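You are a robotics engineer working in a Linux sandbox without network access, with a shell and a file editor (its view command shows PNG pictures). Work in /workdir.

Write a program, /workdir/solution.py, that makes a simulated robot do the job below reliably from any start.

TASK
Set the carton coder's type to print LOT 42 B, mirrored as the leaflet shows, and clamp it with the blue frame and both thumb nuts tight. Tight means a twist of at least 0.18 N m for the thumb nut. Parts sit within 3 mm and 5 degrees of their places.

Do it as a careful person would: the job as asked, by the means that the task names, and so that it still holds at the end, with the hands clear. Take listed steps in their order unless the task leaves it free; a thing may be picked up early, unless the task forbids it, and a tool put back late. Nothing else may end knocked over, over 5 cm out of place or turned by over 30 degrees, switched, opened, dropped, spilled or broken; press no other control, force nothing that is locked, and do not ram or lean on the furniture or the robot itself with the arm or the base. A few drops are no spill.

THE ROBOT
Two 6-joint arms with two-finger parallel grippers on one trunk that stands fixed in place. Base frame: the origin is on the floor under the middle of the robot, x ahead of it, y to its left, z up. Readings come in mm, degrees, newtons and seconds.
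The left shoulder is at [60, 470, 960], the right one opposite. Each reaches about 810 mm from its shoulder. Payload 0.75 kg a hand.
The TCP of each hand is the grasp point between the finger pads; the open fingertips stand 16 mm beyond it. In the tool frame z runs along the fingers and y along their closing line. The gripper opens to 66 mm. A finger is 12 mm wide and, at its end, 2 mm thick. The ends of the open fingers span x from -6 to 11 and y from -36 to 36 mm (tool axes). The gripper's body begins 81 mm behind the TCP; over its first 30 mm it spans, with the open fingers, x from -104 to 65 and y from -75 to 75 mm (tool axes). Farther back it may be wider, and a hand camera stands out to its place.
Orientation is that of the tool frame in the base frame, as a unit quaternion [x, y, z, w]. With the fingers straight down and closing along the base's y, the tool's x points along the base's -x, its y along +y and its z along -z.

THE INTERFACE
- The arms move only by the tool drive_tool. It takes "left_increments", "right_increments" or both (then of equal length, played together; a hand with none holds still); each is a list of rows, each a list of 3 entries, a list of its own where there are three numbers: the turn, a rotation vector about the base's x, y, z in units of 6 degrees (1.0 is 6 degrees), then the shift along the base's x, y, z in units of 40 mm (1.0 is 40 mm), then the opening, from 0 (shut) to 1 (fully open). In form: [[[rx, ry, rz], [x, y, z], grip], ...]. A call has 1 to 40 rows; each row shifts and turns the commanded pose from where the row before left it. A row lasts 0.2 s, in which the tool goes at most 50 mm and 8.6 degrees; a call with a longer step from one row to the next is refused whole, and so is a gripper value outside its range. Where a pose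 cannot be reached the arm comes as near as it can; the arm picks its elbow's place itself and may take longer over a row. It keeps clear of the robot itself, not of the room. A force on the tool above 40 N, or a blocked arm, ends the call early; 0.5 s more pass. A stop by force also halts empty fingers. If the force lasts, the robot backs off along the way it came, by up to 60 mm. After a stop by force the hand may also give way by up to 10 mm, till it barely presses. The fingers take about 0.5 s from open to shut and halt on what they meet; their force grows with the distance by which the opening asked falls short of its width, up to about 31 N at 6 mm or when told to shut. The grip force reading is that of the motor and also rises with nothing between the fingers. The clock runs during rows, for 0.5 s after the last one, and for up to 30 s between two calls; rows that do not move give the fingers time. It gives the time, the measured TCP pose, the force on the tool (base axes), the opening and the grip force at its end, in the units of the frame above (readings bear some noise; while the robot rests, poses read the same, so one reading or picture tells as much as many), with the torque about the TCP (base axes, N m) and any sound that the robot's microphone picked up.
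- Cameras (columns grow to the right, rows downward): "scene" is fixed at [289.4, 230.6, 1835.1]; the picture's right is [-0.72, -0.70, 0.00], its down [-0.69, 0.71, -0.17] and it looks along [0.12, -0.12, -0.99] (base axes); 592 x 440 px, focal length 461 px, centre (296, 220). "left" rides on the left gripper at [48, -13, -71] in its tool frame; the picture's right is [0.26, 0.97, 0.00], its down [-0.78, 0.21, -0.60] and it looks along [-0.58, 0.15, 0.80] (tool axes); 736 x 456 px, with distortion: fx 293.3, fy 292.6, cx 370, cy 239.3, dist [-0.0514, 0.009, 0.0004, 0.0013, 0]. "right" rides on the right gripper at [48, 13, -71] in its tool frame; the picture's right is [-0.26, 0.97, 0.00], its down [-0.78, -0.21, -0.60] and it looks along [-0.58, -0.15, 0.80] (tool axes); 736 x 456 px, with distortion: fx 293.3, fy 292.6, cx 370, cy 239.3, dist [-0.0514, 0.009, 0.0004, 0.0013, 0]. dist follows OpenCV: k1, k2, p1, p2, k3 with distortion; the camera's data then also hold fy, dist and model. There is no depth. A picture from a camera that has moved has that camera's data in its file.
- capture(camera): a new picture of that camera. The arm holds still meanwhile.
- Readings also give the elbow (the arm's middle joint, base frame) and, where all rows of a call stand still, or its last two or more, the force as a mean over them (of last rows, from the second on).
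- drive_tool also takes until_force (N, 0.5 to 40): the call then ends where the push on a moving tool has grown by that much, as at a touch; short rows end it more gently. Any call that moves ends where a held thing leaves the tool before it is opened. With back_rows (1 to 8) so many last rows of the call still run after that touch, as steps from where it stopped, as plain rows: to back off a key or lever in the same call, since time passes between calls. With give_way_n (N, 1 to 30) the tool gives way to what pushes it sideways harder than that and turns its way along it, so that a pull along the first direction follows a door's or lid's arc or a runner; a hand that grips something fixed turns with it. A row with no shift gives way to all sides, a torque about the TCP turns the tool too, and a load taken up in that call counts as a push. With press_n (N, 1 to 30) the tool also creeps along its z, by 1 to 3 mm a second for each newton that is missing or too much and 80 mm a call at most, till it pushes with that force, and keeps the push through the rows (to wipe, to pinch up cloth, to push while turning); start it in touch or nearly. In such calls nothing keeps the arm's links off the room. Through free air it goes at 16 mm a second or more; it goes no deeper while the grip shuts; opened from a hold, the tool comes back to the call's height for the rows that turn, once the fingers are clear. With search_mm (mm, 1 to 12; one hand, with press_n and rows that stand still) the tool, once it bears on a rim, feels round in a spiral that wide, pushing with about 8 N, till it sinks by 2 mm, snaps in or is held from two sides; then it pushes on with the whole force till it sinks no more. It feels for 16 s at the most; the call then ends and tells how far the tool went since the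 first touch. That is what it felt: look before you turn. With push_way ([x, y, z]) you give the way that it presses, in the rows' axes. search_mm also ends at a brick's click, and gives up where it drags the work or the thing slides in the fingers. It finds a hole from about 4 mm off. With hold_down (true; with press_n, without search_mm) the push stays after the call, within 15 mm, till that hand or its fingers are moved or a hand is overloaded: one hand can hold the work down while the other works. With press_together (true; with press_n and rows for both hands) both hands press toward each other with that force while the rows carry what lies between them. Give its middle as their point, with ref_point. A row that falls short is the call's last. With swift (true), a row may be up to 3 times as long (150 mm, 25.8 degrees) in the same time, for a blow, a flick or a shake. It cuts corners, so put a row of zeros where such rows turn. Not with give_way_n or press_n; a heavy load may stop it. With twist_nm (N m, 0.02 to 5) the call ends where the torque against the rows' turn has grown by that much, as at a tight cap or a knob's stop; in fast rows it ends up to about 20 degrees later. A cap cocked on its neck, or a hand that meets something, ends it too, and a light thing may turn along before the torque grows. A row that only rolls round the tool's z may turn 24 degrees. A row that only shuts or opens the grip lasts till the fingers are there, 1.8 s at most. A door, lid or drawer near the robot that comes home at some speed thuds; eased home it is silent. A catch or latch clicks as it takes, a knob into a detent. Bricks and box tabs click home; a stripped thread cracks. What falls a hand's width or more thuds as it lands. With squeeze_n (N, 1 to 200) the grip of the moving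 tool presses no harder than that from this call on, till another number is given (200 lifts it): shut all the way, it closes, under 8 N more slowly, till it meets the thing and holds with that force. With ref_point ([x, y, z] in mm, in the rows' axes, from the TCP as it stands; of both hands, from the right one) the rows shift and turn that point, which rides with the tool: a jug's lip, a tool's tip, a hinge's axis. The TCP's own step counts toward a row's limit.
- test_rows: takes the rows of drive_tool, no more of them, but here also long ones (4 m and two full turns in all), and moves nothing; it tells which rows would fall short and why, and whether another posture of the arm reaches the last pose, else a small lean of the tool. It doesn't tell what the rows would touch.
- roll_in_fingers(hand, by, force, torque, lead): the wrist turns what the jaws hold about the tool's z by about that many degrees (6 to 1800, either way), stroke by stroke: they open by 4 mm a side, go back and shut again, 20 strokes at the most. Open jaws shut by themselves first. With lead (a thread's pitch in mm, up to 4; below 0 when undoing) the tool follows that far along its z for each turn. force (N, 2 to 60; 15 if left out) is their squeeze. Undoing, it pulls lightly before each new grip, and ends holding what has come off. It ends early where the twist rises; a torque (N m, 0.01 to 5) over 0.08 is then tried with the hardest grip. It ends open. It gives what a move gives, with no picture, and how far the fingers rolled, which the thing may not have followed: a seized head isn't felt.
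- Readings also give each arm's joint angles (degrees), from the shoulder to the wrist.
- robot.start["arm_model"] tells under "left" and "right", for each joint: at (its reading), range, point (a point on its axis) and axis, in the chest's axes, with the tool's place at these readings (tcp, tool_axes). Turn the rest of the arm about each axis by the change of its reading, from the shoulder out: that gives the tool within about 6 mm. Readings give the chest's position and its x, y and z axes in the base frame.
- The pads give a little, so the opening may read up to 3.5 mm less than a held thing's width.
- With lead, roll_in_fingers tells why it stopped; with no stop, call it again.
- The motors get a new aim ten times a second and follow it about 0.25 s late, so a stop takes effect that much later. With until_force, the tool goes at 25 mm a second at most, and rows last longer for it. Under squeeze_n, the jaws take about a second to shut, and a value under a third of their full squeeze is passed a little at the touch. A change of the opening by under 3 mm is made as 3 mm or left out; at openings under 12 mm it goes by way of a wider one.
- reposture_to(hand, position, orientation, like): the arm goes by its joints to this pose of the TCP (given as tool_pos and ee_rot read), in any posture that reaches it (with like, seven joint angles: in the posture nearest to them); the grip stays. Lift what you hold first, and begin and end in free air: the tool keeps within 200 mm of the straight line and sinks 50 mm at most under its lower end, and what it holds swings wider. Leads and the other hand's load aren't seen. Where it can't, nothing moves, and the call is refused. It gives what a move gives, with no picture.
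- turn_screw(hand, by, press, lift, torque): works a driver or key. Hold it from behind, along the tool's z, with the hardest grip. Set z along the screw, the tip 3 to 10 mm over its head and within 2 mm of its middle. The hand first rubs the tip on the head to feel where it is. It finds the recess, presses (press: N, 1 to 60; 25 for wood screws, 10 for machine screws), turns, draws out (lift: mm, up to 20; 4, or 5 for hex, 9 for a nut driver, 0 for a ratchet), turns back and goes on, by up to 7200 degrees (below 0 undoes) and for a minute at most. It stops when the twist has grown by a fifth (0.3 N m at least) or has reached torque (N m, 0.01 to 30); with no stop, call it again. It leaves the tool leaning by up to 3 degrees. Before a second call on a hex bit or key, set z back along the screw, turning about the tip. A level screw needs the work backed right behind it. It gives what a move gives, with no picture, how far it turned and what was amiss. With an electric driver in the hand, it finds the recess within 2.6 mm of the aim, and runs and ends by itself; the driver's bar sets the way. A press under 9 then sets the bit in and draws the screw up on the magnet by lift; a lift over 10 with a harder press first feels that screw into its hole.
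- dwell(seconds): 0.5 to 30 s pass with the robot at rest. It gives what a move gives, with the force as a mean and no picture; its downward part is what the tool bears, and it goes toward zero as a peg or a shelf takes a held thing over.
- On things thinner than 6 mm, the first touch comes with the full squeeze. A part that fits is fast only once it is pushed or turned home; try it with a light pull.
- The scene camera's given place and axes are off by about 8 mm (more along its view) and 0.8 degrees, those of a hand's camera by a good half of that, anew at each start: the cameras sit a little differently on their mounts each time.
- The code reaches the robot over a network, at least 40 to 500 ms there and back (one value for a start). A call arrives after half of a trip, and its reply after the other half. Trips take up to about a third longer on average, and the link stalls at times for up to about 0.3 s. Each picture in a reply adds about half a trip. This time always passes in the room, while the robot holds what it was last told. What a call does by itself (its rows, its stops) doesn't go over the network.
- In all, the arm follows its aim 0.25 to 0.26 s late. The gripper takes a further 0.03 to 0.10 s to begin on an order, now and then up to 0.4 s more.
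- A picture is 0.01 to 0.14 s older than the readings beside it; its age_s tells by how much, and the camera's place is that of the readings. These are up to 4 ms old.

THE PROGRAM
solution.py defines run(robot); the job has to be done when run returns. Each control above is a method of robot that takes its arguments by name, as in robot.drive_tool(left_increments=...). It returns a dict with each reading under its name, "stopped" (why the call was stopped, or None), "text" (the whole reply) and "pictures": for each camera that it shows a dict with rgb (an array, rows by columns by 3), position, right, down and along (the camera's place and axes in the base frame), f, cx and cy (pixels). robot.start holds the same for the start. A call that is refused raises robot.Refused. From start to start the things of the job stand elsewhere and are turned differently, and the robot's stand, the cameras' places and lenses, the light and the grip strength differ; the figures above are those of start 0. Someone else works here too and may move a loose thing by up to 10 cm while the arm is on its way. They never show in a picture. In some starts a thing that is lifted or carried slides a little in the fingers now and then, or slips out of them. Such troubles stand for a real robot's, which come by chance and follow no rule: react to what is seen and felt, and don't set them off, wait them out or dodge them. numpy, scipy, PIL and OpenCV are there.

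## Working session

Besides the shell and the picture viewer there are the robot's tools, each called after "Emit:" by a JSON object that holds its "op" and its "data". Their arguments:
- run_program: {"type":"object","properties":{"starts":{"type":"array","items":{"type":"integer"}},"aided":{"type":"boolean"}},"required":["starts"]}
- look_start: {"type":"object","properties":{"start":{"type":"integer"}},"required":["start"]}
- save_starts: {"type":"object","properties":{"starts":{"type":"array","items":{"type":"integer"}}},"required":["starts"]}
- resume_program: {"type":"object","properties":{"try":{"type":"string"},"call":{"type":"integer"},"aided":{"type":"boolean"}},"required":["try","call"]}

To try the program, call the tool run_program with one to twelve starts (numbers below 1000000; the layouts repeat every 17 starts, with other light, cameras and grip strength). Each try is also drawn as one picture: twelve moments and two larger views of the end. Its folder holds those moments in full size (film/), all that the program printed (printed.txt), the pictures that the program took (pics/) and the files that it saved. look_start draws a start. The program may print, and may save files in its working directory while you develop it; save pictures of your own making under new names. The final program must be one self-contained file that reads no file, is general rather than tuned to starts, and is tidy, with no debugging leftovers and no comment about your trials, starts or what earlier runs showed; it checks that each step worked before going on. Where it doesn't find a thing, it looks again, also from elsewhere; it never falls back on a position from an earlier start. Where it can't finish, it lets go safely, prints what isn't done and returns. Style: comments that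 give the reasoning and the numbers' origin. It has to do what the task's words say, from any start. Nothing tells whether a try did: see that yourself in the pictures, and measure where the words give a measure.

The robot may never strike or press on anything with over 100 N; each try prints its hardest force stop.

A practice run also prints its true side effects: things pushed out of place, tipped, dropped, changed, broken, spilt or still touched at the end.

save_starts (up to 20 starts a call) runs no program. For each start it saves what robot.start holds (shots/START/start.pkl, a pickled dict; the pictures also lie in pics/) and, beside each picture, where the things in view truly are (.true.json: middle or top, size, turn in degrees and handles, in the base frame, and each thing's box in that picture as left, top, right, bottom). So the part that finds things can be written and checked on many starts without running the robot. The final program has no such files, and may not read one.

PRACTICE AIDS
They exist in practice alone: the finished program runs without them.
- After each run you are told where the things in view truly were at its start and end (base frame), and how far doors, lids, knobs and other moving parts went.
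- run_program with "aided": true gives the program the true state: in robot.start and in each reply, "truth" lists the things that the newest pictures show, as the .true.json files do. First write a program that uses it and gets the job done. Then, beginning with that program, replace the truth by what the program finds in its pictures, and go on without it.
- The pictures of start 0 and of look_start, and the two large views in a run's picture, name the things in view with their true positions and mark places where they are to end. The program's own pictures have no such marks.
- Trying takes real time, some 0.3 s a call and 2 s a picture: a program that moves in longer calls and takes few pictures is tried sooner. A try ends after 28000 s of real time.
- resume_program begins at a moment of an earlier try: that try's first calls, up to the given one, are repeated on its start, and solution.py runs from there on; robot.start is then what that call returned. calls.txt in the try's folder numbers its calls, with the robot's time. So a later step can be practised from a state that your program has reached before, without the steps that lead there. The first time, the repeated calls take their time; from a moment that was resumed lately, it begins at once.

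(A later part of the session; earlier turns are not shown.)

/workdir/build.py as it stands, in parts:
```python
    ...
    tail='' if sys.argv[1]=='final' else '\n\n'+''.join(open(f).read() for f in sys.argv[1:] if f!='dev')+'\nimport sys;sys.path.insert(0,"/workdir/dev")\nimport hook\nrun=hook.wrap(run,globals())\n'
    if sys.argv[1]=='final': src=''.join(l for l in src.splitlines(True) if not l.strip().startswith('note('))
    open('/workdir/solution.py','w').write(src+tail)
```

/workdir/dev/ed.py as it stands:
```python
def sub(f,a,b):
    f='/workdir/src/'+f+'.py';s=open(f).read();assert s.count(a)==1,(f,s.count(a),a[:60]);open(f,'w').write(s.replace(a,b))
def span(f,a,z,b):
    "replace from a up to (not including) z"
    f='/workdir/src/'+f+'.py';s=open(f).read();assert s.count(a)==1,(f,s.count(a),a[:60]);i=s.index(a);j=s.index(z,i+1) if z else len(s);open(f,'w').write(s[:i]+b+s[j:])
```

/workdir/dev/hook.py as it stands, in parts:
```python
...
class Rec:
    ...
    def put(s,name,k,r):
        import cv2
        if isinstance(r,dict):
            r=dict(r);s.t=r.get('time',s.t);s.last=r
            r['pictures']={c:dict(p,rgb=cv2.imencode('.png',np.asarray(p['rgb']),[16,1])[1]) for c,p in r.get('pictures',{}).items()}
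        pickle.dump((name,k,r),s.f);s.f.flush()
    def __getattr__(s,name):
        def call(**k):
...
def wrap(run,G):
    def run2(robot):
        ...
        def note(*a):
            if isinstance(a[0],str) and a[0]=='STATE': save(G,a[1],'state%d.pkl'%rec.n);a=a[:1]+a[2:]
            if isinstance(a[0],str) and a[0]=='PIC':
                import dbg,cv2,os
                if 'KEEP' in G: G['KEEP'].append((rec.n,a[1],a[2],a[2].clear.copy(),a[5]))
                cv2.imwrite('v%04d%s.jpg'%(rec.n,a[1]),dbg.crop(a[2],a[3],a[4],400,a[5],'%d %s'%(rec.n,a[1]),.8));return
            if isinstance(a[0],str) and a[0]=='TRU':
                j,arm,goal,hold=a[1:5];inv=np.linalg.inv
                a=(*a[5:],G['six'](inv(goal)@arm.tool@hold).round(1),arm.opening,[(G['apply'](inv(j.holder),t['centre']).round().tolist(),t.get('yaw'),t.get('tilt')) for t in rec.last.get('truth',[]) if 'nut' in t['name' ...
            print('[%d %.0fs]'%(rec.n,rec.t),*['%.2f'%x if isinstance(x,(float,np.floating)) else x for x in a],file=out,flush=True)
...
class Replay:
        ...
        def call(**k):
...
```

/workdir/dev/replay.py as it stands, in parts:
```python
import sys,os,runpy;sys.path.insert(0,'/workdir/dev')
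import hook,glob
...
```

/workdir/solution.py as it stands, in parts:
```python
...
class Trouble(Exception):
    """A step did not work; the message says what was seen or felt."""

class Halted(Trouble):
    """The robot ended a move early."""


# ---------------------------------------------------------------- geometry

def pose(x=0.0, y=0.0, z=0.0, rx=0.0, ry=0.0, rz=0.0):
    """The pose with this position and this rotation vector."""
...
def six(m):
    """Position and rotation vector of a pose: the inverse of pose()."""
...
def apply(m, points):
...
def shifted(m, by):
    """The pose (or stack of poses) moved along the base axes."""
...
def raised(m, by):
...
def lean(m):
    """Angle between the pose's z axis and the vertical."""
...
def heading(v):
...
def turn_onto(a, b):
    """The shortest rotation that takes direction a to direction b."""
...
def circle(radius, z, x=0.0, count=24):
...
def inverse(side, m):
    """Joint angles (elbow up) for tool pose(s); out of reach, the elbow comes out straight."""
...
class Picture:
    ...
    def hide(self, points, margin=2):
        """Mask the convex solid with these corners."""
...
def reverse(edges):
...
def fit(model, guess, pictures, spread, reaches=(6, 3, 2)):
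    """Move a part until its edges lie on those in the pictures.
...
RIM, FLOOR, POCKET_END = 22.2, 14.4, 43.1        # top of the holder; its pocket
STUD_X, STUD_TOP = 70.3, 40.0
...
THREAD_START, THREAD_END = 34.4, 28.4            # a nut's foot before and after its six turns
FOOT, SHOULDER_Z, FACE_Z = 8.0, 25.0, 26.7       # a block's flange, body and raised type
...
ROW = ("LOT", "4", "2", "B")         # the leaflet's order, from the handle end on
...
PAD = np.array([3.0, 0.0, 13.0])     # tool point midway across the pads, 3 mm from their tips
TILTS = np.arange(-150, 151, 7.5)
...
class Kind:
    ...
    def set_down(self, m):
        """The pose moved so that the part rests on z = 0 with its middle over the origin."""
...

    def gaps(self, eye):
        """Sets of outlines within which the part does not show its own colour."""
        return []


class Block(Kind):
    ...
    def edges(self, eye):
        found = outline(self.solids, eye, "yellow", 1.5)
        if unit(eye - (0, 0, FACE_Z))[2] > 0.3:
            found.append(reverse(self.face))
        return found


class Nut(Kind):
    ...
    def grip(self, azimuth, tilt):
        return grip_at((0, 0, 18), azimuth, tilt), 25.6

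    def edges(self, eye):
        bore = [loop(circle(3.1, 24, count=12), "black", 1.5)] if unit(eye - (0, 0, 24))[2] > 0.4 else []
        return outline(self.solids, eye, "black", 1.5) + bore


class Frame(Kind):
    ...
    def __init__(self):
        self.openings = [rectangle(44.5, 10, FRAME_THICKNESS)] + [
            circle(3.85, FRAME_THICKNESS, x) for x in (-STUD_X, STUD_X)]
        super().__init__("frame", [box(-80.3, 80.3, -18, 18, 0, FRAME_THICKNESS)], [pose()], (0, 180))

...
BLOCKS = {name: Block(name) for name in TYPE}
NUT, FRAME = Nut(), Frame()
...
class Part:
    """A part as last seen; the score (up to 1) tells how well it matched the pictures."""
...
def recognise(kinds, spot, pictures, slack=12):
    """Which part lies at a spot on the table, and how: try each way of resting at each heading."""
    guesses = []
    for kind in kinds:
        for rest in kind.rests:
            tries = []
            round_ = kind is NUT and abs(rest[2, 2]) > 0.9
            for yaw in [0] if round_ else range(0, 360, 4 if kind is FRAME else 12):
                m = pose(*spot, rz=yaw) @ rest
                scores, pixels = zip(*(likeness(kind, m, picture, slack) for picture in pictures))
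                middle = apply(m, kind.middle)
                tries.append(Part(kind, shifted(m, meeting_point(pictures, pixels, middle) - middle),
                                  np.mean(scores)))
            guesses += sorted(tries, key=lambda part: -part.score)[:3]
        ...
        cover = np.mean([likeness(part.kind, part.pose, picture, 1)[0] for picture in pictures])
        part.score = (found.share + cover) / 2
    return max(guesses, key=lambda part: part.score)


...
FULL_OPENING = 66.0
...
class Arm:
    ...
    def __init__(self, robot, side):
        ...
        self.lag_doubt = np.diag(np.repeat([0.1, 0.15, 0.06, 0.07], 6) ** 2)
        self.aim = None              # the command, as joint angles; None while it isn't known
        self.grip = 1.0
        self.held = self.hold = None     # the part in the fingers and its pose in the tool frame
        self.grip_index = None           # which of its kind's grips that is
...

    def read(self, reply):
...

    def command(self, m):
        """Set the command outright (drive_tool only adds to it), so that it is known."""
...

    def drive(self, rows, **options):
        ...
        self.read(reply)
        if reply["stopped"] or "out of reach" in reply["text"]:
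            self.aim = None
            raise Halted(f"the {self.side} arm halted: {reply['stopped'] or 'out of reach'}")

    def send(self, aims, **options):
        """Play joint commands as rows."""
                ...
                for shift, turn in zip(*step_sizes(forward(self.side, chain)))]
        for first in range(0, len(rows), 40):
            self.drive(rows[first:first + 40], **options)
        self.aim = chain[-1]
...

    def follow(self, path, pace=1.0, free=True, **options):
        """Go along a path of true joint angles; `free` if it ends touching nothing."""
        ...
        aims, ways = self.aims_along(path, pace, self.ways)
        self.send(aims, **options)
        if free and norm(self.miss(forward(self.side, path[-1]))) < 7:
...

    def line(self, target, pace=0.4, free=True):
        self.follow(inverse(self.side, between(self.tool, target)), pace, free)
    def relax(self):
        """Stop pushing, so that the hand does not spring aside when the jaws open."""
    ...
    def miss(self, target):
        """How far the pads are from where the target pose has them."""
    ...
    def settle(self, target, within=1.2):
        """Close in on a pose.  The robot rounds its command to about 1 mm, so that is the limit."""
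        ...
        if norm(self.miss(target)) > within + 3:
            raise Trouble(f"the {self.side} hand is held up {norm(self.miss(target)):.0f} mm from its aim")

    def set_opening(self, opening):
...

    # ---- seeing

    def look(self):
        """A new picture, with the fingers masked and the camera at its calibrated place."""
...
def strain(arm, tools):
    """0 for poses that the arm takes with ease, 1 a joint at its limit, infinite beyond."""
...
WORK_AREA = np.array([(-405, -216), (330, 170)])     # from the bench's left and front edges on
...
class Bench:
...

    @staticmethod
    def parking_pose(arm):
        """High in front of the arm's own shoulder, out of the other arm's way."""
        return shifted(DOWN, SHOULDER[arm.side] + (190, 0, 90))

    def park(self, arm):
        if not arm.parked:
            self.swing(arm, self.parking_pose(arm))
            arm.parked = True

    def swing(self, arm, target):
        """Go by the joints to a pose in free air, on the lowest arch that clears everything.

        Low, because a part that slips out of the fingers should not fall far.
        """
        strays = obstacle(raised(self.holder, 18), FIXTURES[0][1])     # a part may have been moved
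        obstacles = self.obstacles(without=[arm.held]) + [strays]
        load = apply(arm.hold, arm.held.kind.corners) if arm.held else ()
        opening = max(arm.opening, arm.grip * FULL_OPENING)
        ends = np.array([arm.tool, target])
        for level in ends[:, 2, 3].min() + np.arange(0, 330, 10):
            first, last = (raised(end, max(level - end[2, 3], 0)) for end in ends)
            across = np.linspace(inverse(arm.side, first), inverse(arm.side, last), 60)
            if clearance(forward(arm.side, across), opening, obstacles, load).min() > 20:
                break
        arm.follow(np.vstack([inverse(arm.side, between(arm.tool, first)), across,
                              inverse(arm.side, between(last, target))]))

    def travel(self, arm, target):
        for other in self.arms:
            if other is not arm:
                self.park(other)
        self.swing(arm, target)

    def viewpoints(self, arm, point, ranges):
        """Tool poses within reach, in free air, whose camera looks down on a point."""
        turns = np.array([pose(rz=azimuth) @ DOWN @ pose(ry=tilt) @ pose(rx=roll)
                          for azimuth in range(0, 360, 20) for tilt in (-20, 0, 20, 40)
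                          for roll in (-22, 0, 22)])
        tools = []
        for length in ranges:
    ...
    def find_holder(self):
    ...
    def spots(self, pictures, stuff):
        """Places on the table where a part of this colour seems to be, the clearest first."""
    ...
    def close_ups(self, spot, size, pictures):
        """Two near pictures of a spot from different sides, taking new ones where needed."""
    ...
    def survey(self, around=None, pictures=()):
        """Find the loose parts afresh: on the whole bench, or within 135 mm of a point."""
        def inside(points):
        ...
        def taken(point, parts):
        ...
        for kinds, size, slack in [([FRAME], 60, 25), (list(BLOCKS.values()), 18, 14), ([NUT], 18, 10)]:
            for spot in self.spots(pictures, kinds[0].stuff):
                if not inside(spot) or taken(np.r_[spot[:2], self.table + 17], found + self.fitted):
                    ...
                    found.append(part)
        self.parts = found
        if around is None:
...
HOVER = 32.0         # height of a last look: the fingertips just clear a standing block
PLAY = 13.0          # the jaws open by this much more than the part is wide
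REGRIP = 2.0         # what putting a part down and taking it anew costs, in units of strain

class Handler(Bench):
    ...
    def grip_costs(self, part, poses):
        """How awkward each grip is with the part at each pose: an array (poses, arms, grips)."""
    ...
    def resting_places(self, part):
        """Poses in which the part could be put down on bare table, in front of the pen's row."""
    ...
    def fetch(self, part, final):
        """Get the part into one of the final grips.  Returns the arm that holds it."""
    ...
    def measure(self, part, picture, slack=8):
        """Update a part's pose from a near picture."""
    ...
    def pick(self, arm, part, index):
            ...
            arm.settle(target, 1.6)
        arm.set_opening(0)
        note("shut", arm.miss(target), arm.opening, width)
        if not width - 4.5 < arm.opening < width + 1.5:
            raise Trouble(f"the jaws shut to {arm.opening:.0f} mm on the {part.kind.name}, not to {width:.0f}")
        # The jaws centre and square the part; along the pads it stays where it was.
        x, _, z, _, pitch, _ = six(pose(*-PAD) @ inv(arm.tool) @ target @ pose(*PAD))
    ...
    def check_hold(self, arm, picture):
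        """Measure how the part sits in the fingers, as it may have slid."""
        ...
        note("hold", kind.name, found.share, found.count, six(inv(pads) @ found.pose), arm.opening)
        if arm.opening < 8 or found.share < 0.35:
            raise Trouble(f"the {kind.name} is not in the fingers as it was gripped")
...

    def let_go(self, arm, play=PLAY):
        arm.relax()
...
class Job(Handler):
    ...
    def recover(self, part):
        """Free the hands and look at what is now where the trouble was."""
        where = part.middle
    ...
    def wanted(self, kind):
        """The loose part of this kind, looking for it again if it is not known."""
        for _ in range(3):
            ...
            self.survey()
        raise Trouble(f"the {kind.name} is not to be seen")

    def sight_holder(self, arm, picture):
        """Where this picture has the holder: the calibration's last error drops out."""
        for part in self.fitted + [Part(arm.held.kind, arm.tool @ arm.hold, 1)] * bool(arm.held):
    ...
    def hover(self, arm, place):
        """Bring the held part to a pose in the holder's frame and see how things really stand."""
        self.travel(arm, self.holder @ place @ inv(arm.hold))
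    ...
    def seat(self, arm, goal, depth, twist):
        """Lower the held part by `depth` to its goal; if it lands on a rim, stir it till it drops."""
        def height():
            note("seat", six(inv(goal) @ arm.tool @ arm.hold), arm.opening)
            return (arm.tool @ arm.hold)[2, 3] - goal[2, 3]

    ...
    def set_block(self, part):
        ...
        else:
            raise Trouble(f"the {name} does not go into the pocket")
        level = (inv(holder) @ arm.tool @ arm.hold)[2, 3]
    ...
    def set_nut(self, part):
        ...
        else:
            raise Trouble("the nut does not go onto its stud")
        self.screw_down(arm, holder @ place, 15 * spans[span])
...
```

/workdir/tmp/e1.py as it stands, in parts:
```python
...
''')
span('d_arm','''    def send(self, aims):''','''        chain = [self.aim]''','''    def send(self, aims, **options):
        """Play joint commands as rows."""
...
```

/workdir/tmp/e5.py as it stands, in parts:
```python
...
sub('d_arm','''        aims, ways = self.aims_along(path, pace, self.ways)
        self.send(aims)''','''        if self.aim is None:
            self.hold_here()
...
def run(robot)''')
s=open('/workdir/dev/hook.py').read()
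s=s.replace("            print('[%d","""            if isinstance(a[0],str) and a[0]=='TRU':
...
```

```bash
cd /workdir && cp -r src tmp/src_025 && cat > src/g_job.py <<'E'
# ---------------------------------------------------------------- the job

TIGHT = 0.18                 # the twist that the task asks for
ORDER = [BLOCKS[name] for name in ROW] + [FRAME, NUT, NUT]


class Job(Handler):
    """The leaflet's steps: the four blocks, the frame, then each nut put on and tightened."""

    def __init__(self, robot):
        super().__init__(robot)
        self.tight = 0               # how many nuts are tight
        self.turned = 0              # how far the next one has been turned
        self.focus = None            # the part being worked on

    def undone(self):
        return ([f"the {kind.name} is not in its place" for kind in ORDER[len(self.fitted):]]
                + ["a nut is not tight"] * (2 - self.tight))

    def work(self):
        """Take step after step.  After a trouble, free the hands, look again and go on."""
        troubles, upset = 0, False
        while self.undone():
            note("STATE", self, len(self.fitted), upset)
            try:
                if upset:
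                    self.recover()
                upset = False
                self.next_step()
            except Trouble as trouble:
                note("TROUBLE", trouble)
                troubles, upset = troubles + 1, True
                if troubles > 12:
                    raise
                print(f"Trying again: {trouble}")

    def next_step(self):
        if sum(part.kind is NUT for part in self.fitted) > self.tight:
            self.tighten(self.fitted[-1])
        else:
            kind = ORDER[len(self.fitted)]
            self.focus = self.wanted(kind)
            {FRAME: self.set_frame, NUT: self.set_nut}.get(kind, self.set_block)(self.focus)

    def wanted(self, kind):
        """The loose part of this kind, looking for it again if it is not known."""
        if not any(part.kind is kind for part in self.parts):
            self.survey()
        known = [part for part in self.parts if part.kind is kind]
        if not known:
            raise Trouble(f"the {kind.name} is not to be seen")
        return max(known, key=lambda part: part.score)

    def recover(self):
        """Free the hands and look at what is now where the trouble was."""
        self.free_hands()
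        if self.focus in self.fitted:
            self.inspect(self.focus, [])
        elif self.focus:
            self.survey(self.focus.middle)
            self.focus = None

    # ---- putting parts in their places

    def sight_holder(self, arm, picture):
        """Where this picture has the holder: the calibration's last error drops out."""
        for part in self.fitted + [Part(arm.held.kind, arm.tool @ arm.hold, 1)]:
            for solid in part.kind.solids:
                picture.hide(apply(part.pose, solid), 4)
        found = fit(pocket_edges, self.holder, [picture], (2, 2, 1.5, 0.4, 0.4, 0.6), (8, 5, 3, 2))
        note("PIC", "sight", picture, arm.tool[:3, 3], 65, [(pocket_edges, found.pose)])
        note("sight", found.share, found.count, six(inv(self.holder) @ found.pose))
        return found.pose if found.count > 15 else self.holder

    def hover(self, arm, place):
        """Bring the held part to a pose in the holder's frame and see how things really stand."""
        self.travel(arm, self.holder @ place @ inv(arm.hold))
        picture = arm.look()
        self.check_hold(arm, picture)
        return self.sight_holder(arm, picture)

    @staticmethod
    def seat(arm, goal, depth, twist):
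        """Lower the held part by `depth` to its goal; if it lands on a rim, stir it till it drops.

        The arm gives 4 mm a newton, so aiming a few millimetres too deep is a light push.
        """
        def height():
            note("seat", six(inv(goal) @ arm.tool @ arm.hold), arm.opening)
            return (arm.tool @ arm.hold)[2, 3] - goal[2, 3]

        arm.line(raised(goal, depth + 4) @ inv(arm.hold), 0.3, free=False)
        arm.line(raised(goal, depth - 8) @ inv(arm.hold), 0.1, free=False)
        for radius in (2.5, 4, 5.5):
            level = height()
            if level < depth - 3.5:
                break
            t = np.linspace(0, 1, 60)
            size = np.minimum(1, 6 * np.minimum(t, 1 - t))
            poses = [goal @ pose(r * np.cos(a), r * np.sin(a), level - 6, rz=twist * r * np.sin(2.5 * a))
                     for r, a in zip(radius * size, 4 * np.pi * t)]
            arm.follow(inverse(arm.side, np.array(poses) @ inv(arm.hold)), 0.06, free=False)
        else:
            if height() > depth - 3.5:
                return False
        arm.line(raised(goal, -6) @ inv(arm.hold), 0.15, free=False)
        return height() < 2.5

    def set_block(self, part):
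        """Stand a block in the pocket a little short of its place and slide it up to the row."""
        name = part.kind.name
        x = POCKET_END - sum(BLOCKS[n].length for n in ROW[:ROW.index(name)]) - part.kind.length / 2
        final = self.grip_costs(part, self.holder @ pose(x, 0, FLOOR)[None])[0]
        final[:, part.kind.widths != 18] = np.inf            # by the flanks: the ends must be free
        arm = self.fetch(part, final)
        note("STATE", self, name)
        entry = x + 0.5 if name == ROW[-1] else x - 4        # the last one just fills the gap
        for _ in range(3):
            holder = self.hover(arm, pose(x - 4, 0, FLOOR + FACE_Z + 6))
            arm.line(holder @ pose(x - 4, 0, RIM + 6) @ inv(arm.hold), 0.3)
            if self.seat(arm, holder @ pose(entry, 0, FLOOR), RIM - FLOOR, 0.4):
                level = (inv(holder) @ arm.tool @ arm.hold)[2, 3]
                arm.line(holder @ pose(x + 4, 0, level - 2) @ inv(arm.hold), 0.1, free=False)
                note("pushed", six(inv(holder @ pose(x, 0, FLOOR)) @ arm.tool @ arm.hold))
                return self.leave(arm, pose(x, 0, FLOOR))
        raise Trouble(f"the {name} does not go into the pocket")

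    def set_frame(self, part):
        places = np.array([pose(0, 0, FLOOR + FOOT, rz=yaw) for yaw in (0, 180)])
        arm = self.fetch(part, self.grip_costs(part, self.holder @ raised(places, 4)).min(0))
        note("STATE", self, "frame")
        place = places[strain(arm, self.holder @ places @ inv(arm.hold)).argmin()]
        for _ in range(3):
            if self.seat(arm, self.hover(arm, raised(place, 30)) @ place, STUD_TOP - FLOOR - FOOT, 0.4):
                return self.leave(arm, place)
        raise Trouble("the frame does not go over the studs")

    def set_nut(self, part):
        x = -STUD_X if self.tight else STUD_X
        places = np.array([pose(x, 0, THREAD_START, rz=yaw) for yaw in range(0, 360, 15)])
        costs = self.grip_costs(part, self.holder @ places)
        arm = self.fetch(part, costs.min(0))
        note("STATE", self, "nut")
        place = places[costs[:, self.workers.index(arm), arm.grip_index].argmin()]
        self.turned = 0
        for _ in range(3):
            if self.seat(arm, self.hover(arm, raised(place, 16)) @ place, STUD_TOP - THREAD_START, 0):
                return self.leave(arm, place)
        raise Trouble("the nut does not go onto its stud")

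    def leave(self, arm, place):
        part = arm.held
        self.parts.remove(part)
        self.fitted.append(part)
        self.let_go(arm, self.holder @ place)
        self.inspect(part, [arm.look()])

    def inspect(self, part, pictures):
        """Check from two sides that a part sits within the task's limits; if not, strike it off."""
        views = self.close_ups(part.pose[:3, 3], 60 if part.kind is FRAME else 12, pictures)
        found = fit(part.kind.marks, part.pose, views, (3, 3, 3, 2, 2, 4), (8, 4, 2))
        off = six(inv(part.pose) @ found.pose)
        for view in views: note("PIC", "check%d" % views.index(view), view, part.middle, 40 + 50 * (part.kind is FRAME), [(part.kind.marks, found.pose)])
        note("inspect", part.kind.name, found.share, found.count, off)
        if found.share < 0.5 or norm(off[:3]) > 3 or norm(off[3:]) > 5:
            self.fitted.remove(part)
            self.parts.append(part)
            raise Trouble(f"the {part.kind.name} does not sit in its place")

    # ---- tightening

    def plan_strokes(self, nut):
        """The arm, grip, first heading and length of stroke that turn a nut with most ease."""
        yaws, spans = np.arange(0, -360, -15), (2, 3, 4, 6, 8, 12)
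        low = np.r_[nut.pose[:2, 3], self.table + THREAD_END]
        costs = self.grip_costs(nut, np.array([pose(*low, rz=yaw) for yaw in yaws]))[..., :len(TILTS)]
        strokes = np.array([np.max([np.roll(costs, -k, 0) for k in range(span + 1)], 0) + 3 / span
                            for span in spans]) + (TILTS / 40) ** 2
        if np.isinf(strokes.min()):
            raise Trouble("no hand can turn the nut")
        span, first, a, g = np.unravel_index(strokes.argmin(), strokes.shape)
        note("strokes", self.workers[a].side, TILTS[g], 15 * spans[span], strokes.min())
        return self.workers[a], NUT.grips[g], yaws[first], 15 * spans[span]

    def tighten(self, nut):
        """Run a nut down stroke by stroke, round the stud's axis, and wring it tight.

        The seat takes 35 degrees to build up 0.25 N m, and about there the fingers begin to
        slip.  Slipping far would roll them off the nut, so the last turn goes in short strokes.
        """
        def tools(start, end, press):
            z = self.table + max(THREAD_START - self.turned / 360, THREAD_END) - press    # 1 mm a turn
            return np.array([pose(*nut.pose[:2, 3], z, rz=yaw - a) for a in np.linspace(start, end, 25)]) @ grip

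        arm, grip, yaw, longest = self.plan_strokes(nut)
        arm.grip = 1.0
        self.travel(arm, tools(0, 0, -HOVER - 10)[0])
        self.measure(nut, arm.look(), 3)
        arm.grip = (NUT.widths[0] + PLAY) / FULL_OPENING
        arm.line(tools(0, 0, 0)[0], 0.3)
        arm.settle(tools(0, 0, 0)[0], 1.6)
        twists = []
        while self.turned < 8 * 360:
            stroke = np.clip(5.2 * 360 - self.turned, 20, longest)
            arm.shut_on(NUT.name, NUT.widths[0])
            arm.follow(inverse(arm.side, tools(0, stroke, 4)), 1 if stroke > 20 else 0.5, free=False)
            self.turned += stroke
            nut.pose[2, 3] = (tools(0, 0, 0)[0] @ inv(grip))[2, 3]
            twists.append(arm.twist / -grip[2, 2])       # a leaning hand feels only part of it
            note("TRU", self, arm, tools(0, stroke, 0)[-1] @ inv(grip), inv(grip), self.turned, twists[-1])
            arm.set_opening(NUT.widths[0] + PLAY)
            # The first strokes show the joint's friction; six readings average out their noise.
            if len(twists) >= 12 and np.median(twists[-6:]) - np.median(twists[:6]) > TIGHT + 0.03:
                self.tight += 1
                return arm.line(raised(arm.tool, HOVER), 0.3)
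            arm.follow(np.vstack([arm.joints, inverse(arm.side, tools(stroke, 0, 0))]))
            note("back", arm.twist)
        raise Trouble("the nut does not get tight")


def run(robot):
    job = Job(robot)
    try:
        job.find_holder()
        job.survey(pictures=[picture for picture, _, _ in job.sightings])
        job.work()
    except Trouble as trouble:
        print(f"Giving up: {trouble}.  Not done: {', '.join(job.undone())}.")
    note("STATE", job, "end", job.undone())
    job.withdraw()
E
cat > tmp/e.py <<'E'
import sys;sys.path.insert(0,'/workdir/dev')
from ed import *
sub('a_geo','''

class Halted(Trouble):
    """The robot ended a move early."""
''','')
sub('d_arm','raise Halted(','raise Trouble(')
span('d_arm','    def command(self, m):','        if reply["stopped"]','''    def call(self, control, **arguments):
        try:
            reply = getattr(self.robot, control)(**arguments)
        except self.robot.Refused as refusal:
            raise Trouble(f"the {self.side} arm refused a move: {refusal}") from None
        self.read(reply)
        return reply

    def command(self, m):
        """Set the command outright (drive_tool only adds to it), so that it is known."""
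        self.call("reposture_to", hand=self.side, position=m[:3, 3].tolist(),
                  orientation=Rotation.from_matrix(m[:3, :3]).as_quat().tolist())
        self.aim = inverse(self.side, m)

    def drive(self, rows):
        reply = self.call("drive_tool", **{self.side + "_increments": rows})
''')
sub('d_arm','def send(self, aims, **options)','def send(self, aims)')
sub('d_arm','''        for first in range(0, len(rows), 40):
            self.drive(rows[first:first + 40], **options)''','''        self.aim = None
        for first in range(0, len(rows), 40):
            self.drive(rows[first:first + 40])''')
sub('d_arm','free=True, **options)','free=True)')
sub('d_arm','self.send(aims, **options)','self.send(aims)')
sub('d_arm','''    # ---- seeing
''','''    def shut_on(self, name, width):
        """Grip a thing of this width; the pads give up to 3.5 mm."""
        self.set_opening(0)
        if not width - 4.5 < self.opening < width + 1.5:
            raise Trouble(f"the jaws shut to {self.opening:.0f} mm on the {name}, not to {width:.0f}")

    # ---- seeing
''')
span('f_hand','''        arm.set_opening(0)
''','        # The jaws centre','''        arm.shut_on(part.kind.name, width)
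        note("shut", arm.miss(target), arm.opening, width)
''')
span('f_hand','    def let_go(',None,'''    @staticmethod
    def let_go(arm, rest):
        """Open and lift the hand; `rest` is the pose in which the part is expected to stay."""
        arm.relax()
        arm.held.pose, arm.held = rest, None
        arm.set_opening(arm.opening + PLAY)
        arm.line(raised(arm.tool, HOVER), 0.3)

    def put_down(self, arm, tool, look=True):
        part = arm.held
        self.travel(arm, raised(tool, 36))
        if look:
            self.check_hold(arm, arm.look())
        tool = raised(tool, self.table - apply(tool @ arm.hold, part.kind.corners)[:, 2].min())
        arm.line(raised(tool, -4), 0.2, free=False)
        note("put down", arm.miss(tool))
        if look and arm.miss(tool)[2] > 6:        # something is there after all: strike the place off
            cell = (apply(inv(self.holder) @ tool, PAD)[:2] - WORK_AREA[0]) / 2
            cv2.circle(self.room, tuple(map(int, cell)), 25, 0, -1)
            arm.line(raised(arm.tool, HOVER), 0.3)
        else:
            self.let_go(arm, part.kind.settled(arm.tool @ arm.hold, self.table))

    def put_aside(self, arm):
        """Put the held part down on the nearest free place."""
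        places = self.resting_places(arm.held)
        costs = self.grip_costs(arm.held, places)[:, self.workers.index(arm), arm.grip_index]
        costs += norm(places[:, :3, 3] - arm.tool[:3, 3], axis=1) / 200
        if not np.isfinite(costs).any():
            raise Trouble(f"there is no room to put the {arm.held.kind.name} down")
        self.put_down(arm, places[costs.argmin()] @ arm.held.kind.grips[arm.grip_index], look=False)

    def free_hands(self):
        for arm in self.workers:
            if arm.held and arm.opening > EMPTY:
                self.put_aside(arm)
            elif arm.held:
                self.let_go(arm, arm.tool @ arm.hold)
            elif arm.tool[2, 3] < self.table + 100:
                arm.relax()
                arm.set_opening(arm.opening + (PLAY if arm.grip == 0 else 0))
                arm.line(raised(arm.tool, HOVER), 0.3)

    def withdraw(self):
        """End with both hands empty and well clear of the bench."""
        try:
            self.free_hands()
            for arm in self.workers:
                self.park(arm)
        except Trouble as trouble:
            print(f"The hands are not clear: {trouble}")
''')
sub('f_hand','arm.opening < 8 or','arm.opening < EMPTY or')
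sub('f_hand','REGRIP = 2.0 ','EMPTY = 8.0          # jaws that shut farther hold nothing: the narrowest part is 12 mm\nREGRIP = 2.0 ')
sub('c_parts','''    def gaps(self, eye):
        """Sets of''','''    def settled(self, m, table):
        """The rest that the part falls into when it is let go at pose m."""
        rest = max(self.rests, key=lambda r: r[2, :3] @ m[2, :3])
        level = self.set_down(m @ turn_onto(rest[2, :3], m[2, :3]))
        return shifted(level, (*apply(m, self.middle)[:2], table))

    def marks(self, eye):
        """Those of its edges that still show when it is in its place."""
        return self.edges(eye)

    def gaps(self, eye):
        """Sets of''')
sub('c_parts','''            found.append(reverse(self.face))
        return found
''','''            found += self.marks(eye)
        return found

    def marks(self, eye):
        return [reverse(self.face)]
''')
sub('c_parts','''azimuth, tilt), 25.6
''','''azimuth, tilt), 25.6

    def settled(self, m, table):
        """It has no front, so first turn its axes to those of its rests."""
        return super().settled(m @ pose(rz=heading(-m[2, :3])), table)
''')
sub('c_parts','[pose()], (0, 180))','[pose()], (0, 180), (0,))')
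sub('c_parts','''        part.score = (found.share + cover) / 2
''','''        part.score = (found.share + cover) / 2 - 0.1 * (lean(part.pose) > 150)    # seldom on its head
''')
span('e_bench','''            for spot in self.spots(pictures, kinds[0].stuff):''','''        self.parts = found''','''            seen = []
            for spot in self.spots(pictures, kinds[0].stuff):
                known = found + self.fitted + [part for part, _, _ in seen]
                if not inside(spot) or taken(np.r_[spot[:2], self.table + 17], known):
                    continue
                if kinds == [NUT] and sum(p.kind is NUT for p in known) == 2:
                    break
                views = self.close_ups(spot, size, pictures)
                part = recognise(kinds, spot, views, slack) if views else None
                note("spot", spot.round(), part and (part.kind.name, round(float(part.score), 2), part.middle, round(lean(part.pose))))
                note("VIEWS", spot, views, kinds[0].stuff, self.holder)
                if part and part.score > (0.58 if part.kind is NUT else 0.3) and not taken(part.middle, known):
                    seen.append((part, spot, views))
            # There is one block of each kind, and those that show their type are surest.
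            for part, spot, views in sorted(seen, key=lambda s: (lean(s[0].pose) > 40, -s[0].score)):
                left = [kind for kind in kinds if kind is NUT or all(p.kind is not kind for p in found + self.fitted)]
                if left:
                    found.append(part if part.kind in left else recognise(left, spot, views, slack))
        note("parts", [(p.kind.name, round(float(p.score), 2), round(lean(p.pose))) for p in found])
''')
E
python3 tmp/e.py
python3 - <<'E'
s=open('/workdir/dev/hook.py').read()
s=s.replace("""            if isinstance(a[0],str) and a[0]=='TRU':""","""            if isinstance(a[0],str) and a[0]=='VIEWS':
                pickle.dump((rec.n,a[1],[{k:v for k,v in vars(p).items() if k not in('arm','channels')} for p in a[2]],*a[3:],dict(rec.truth) if rec is not robot else 0),open('views.pkl','ab'));return
            if isinstance(a[0],str) and a[0]=='TRU':""")
s=s.replace("r=dict(r);s.t=r.get('time',s.t);s.last=r\n","r=dict(r);s.t=r.get('time',s.t);s.last=r\n            for t in r.get('truth',[]): s.truth[t['name']+(str(t['centre']) if 'nut' in t['name'] else '')]=t\n")
s=s.replace("""                if 'KEEP' in G: G['KEEP'].append((rec.n,a[1],a[2],a[2].clear.copy(),a[5]))
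""","""                if a[1]!='sight': pickle.dump((rec.n,a[1],{k:v for k,v in vars(a[2]).items() if k not in('arm','channels')},[(m.__self__.name,p) for m,p in a[5]],a[2].arm.tool,dict(rec.truth) if rec is not robot else 0),open('near.pkl','ab'))
""")
open('/workdir/dev/hook.py','w').write(s)
s=open('/workdir/build.py').read()
s=s.replace("if not l.strip().startswith('note(')","if 'note(' not in l")
open('/workdir/build.py','w').write(s)
E
python3 build.py dev && python3 -m pyflakes solution.py | grep -v "'note'" | head; python3 dev/replay.py 021_start3 1500
```

```text
ended (114, 'capture') ['run', 'work', 'next_step', 'set_block', 'leave', 'look']
([369.44,  -2.47, 766.61]), 96)
[72 172s] spot [ 406. -190.  750.] ('nut', 0.76, array([ 407.96, -187.53,  761.68]), 0)
[76 180s] spot [630. -10. 750.] ('nut', 0.23, array([629.9 ,  -5.9 , 753.78]), 65)
[78 183s] spot [466. 110. 750.] ('nut', 0.79, array([465.94, 105.28, 759.53]), 1)
[78 183s] parts [('frame', 0.87, 3), ('4', 0.87, 1), ('2', 0.83, 1), ('LOT', 0.79, 1), ('B', 0.77, 2), ('7', 0.63, 0), ('A', 0.59, 5), ('1', 0.67, 1), ('nut', 0.79, 1), ('nut', 0.76, 0)]
[78 183s] STATE 0 False
[78 183s] plan LOT left 1 15.00 0.07 2.48 0.00
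[81 193s] measure LOT 0.98 204 0.81 [ 0.43 -0.85 -0.57 -0.81 -0.9  -0.08]
[83 197s] at grip [-0.92  1.06 -1.4 ]
[85 200s] shut [ 0.56 -0.85  0.62] 35.40 36.40
[87 202s] hold LOT 0.96 159 [ 0.93  0.1  -0.67 -0.2  -0.89 -0.23] 35.40
[89 205s] hold LOT 0.99 163 [ 0.32 -0.01 -0.59 -0.18 -0.51 -0.16] 35.40
[90 207s] put down [ 3.07 -0.88  1.34]
[93 211s] plan LOT right 2 22.50 0.17 0.23 0.00
[96 222s] measure LOT 0.97 180 0.68 [-0.98  0.9  -0.36 -0.1   0.17 -0.55]
[98 225s] at grip [-0.71 -1.47 -0.23]
[100 228s] shut [-0.17 -0.31 -0.09] 17.40 18.00
[102 230s] hold LOT 0.93 145 [ 0.14  0.22 -0.42 -0.25 -0.37 -0.19] 17.40
[102 230s] STATE LOT
[105 240s] hold LOT 0.99 155 [-0.13  0.    0.2  -0.06  0.13 -0.16] 17.40
[105 240s] sight 0.98 131 [-0.03  0.29 -0.06  0.02 -0.06 -0.04]
[108 245s] seat [-0.74  0.47  0.8   0.24  0.1  -0.13] 17.40
[109 247s] seat [-1.78  0.61 -0.47  0.37  0.4   0.11] 17.40
[110 249s] pushed [ 0.8  -0.8  -0.38  0.43  0.39  0.22]
python3.13: No module named pyflakes
```

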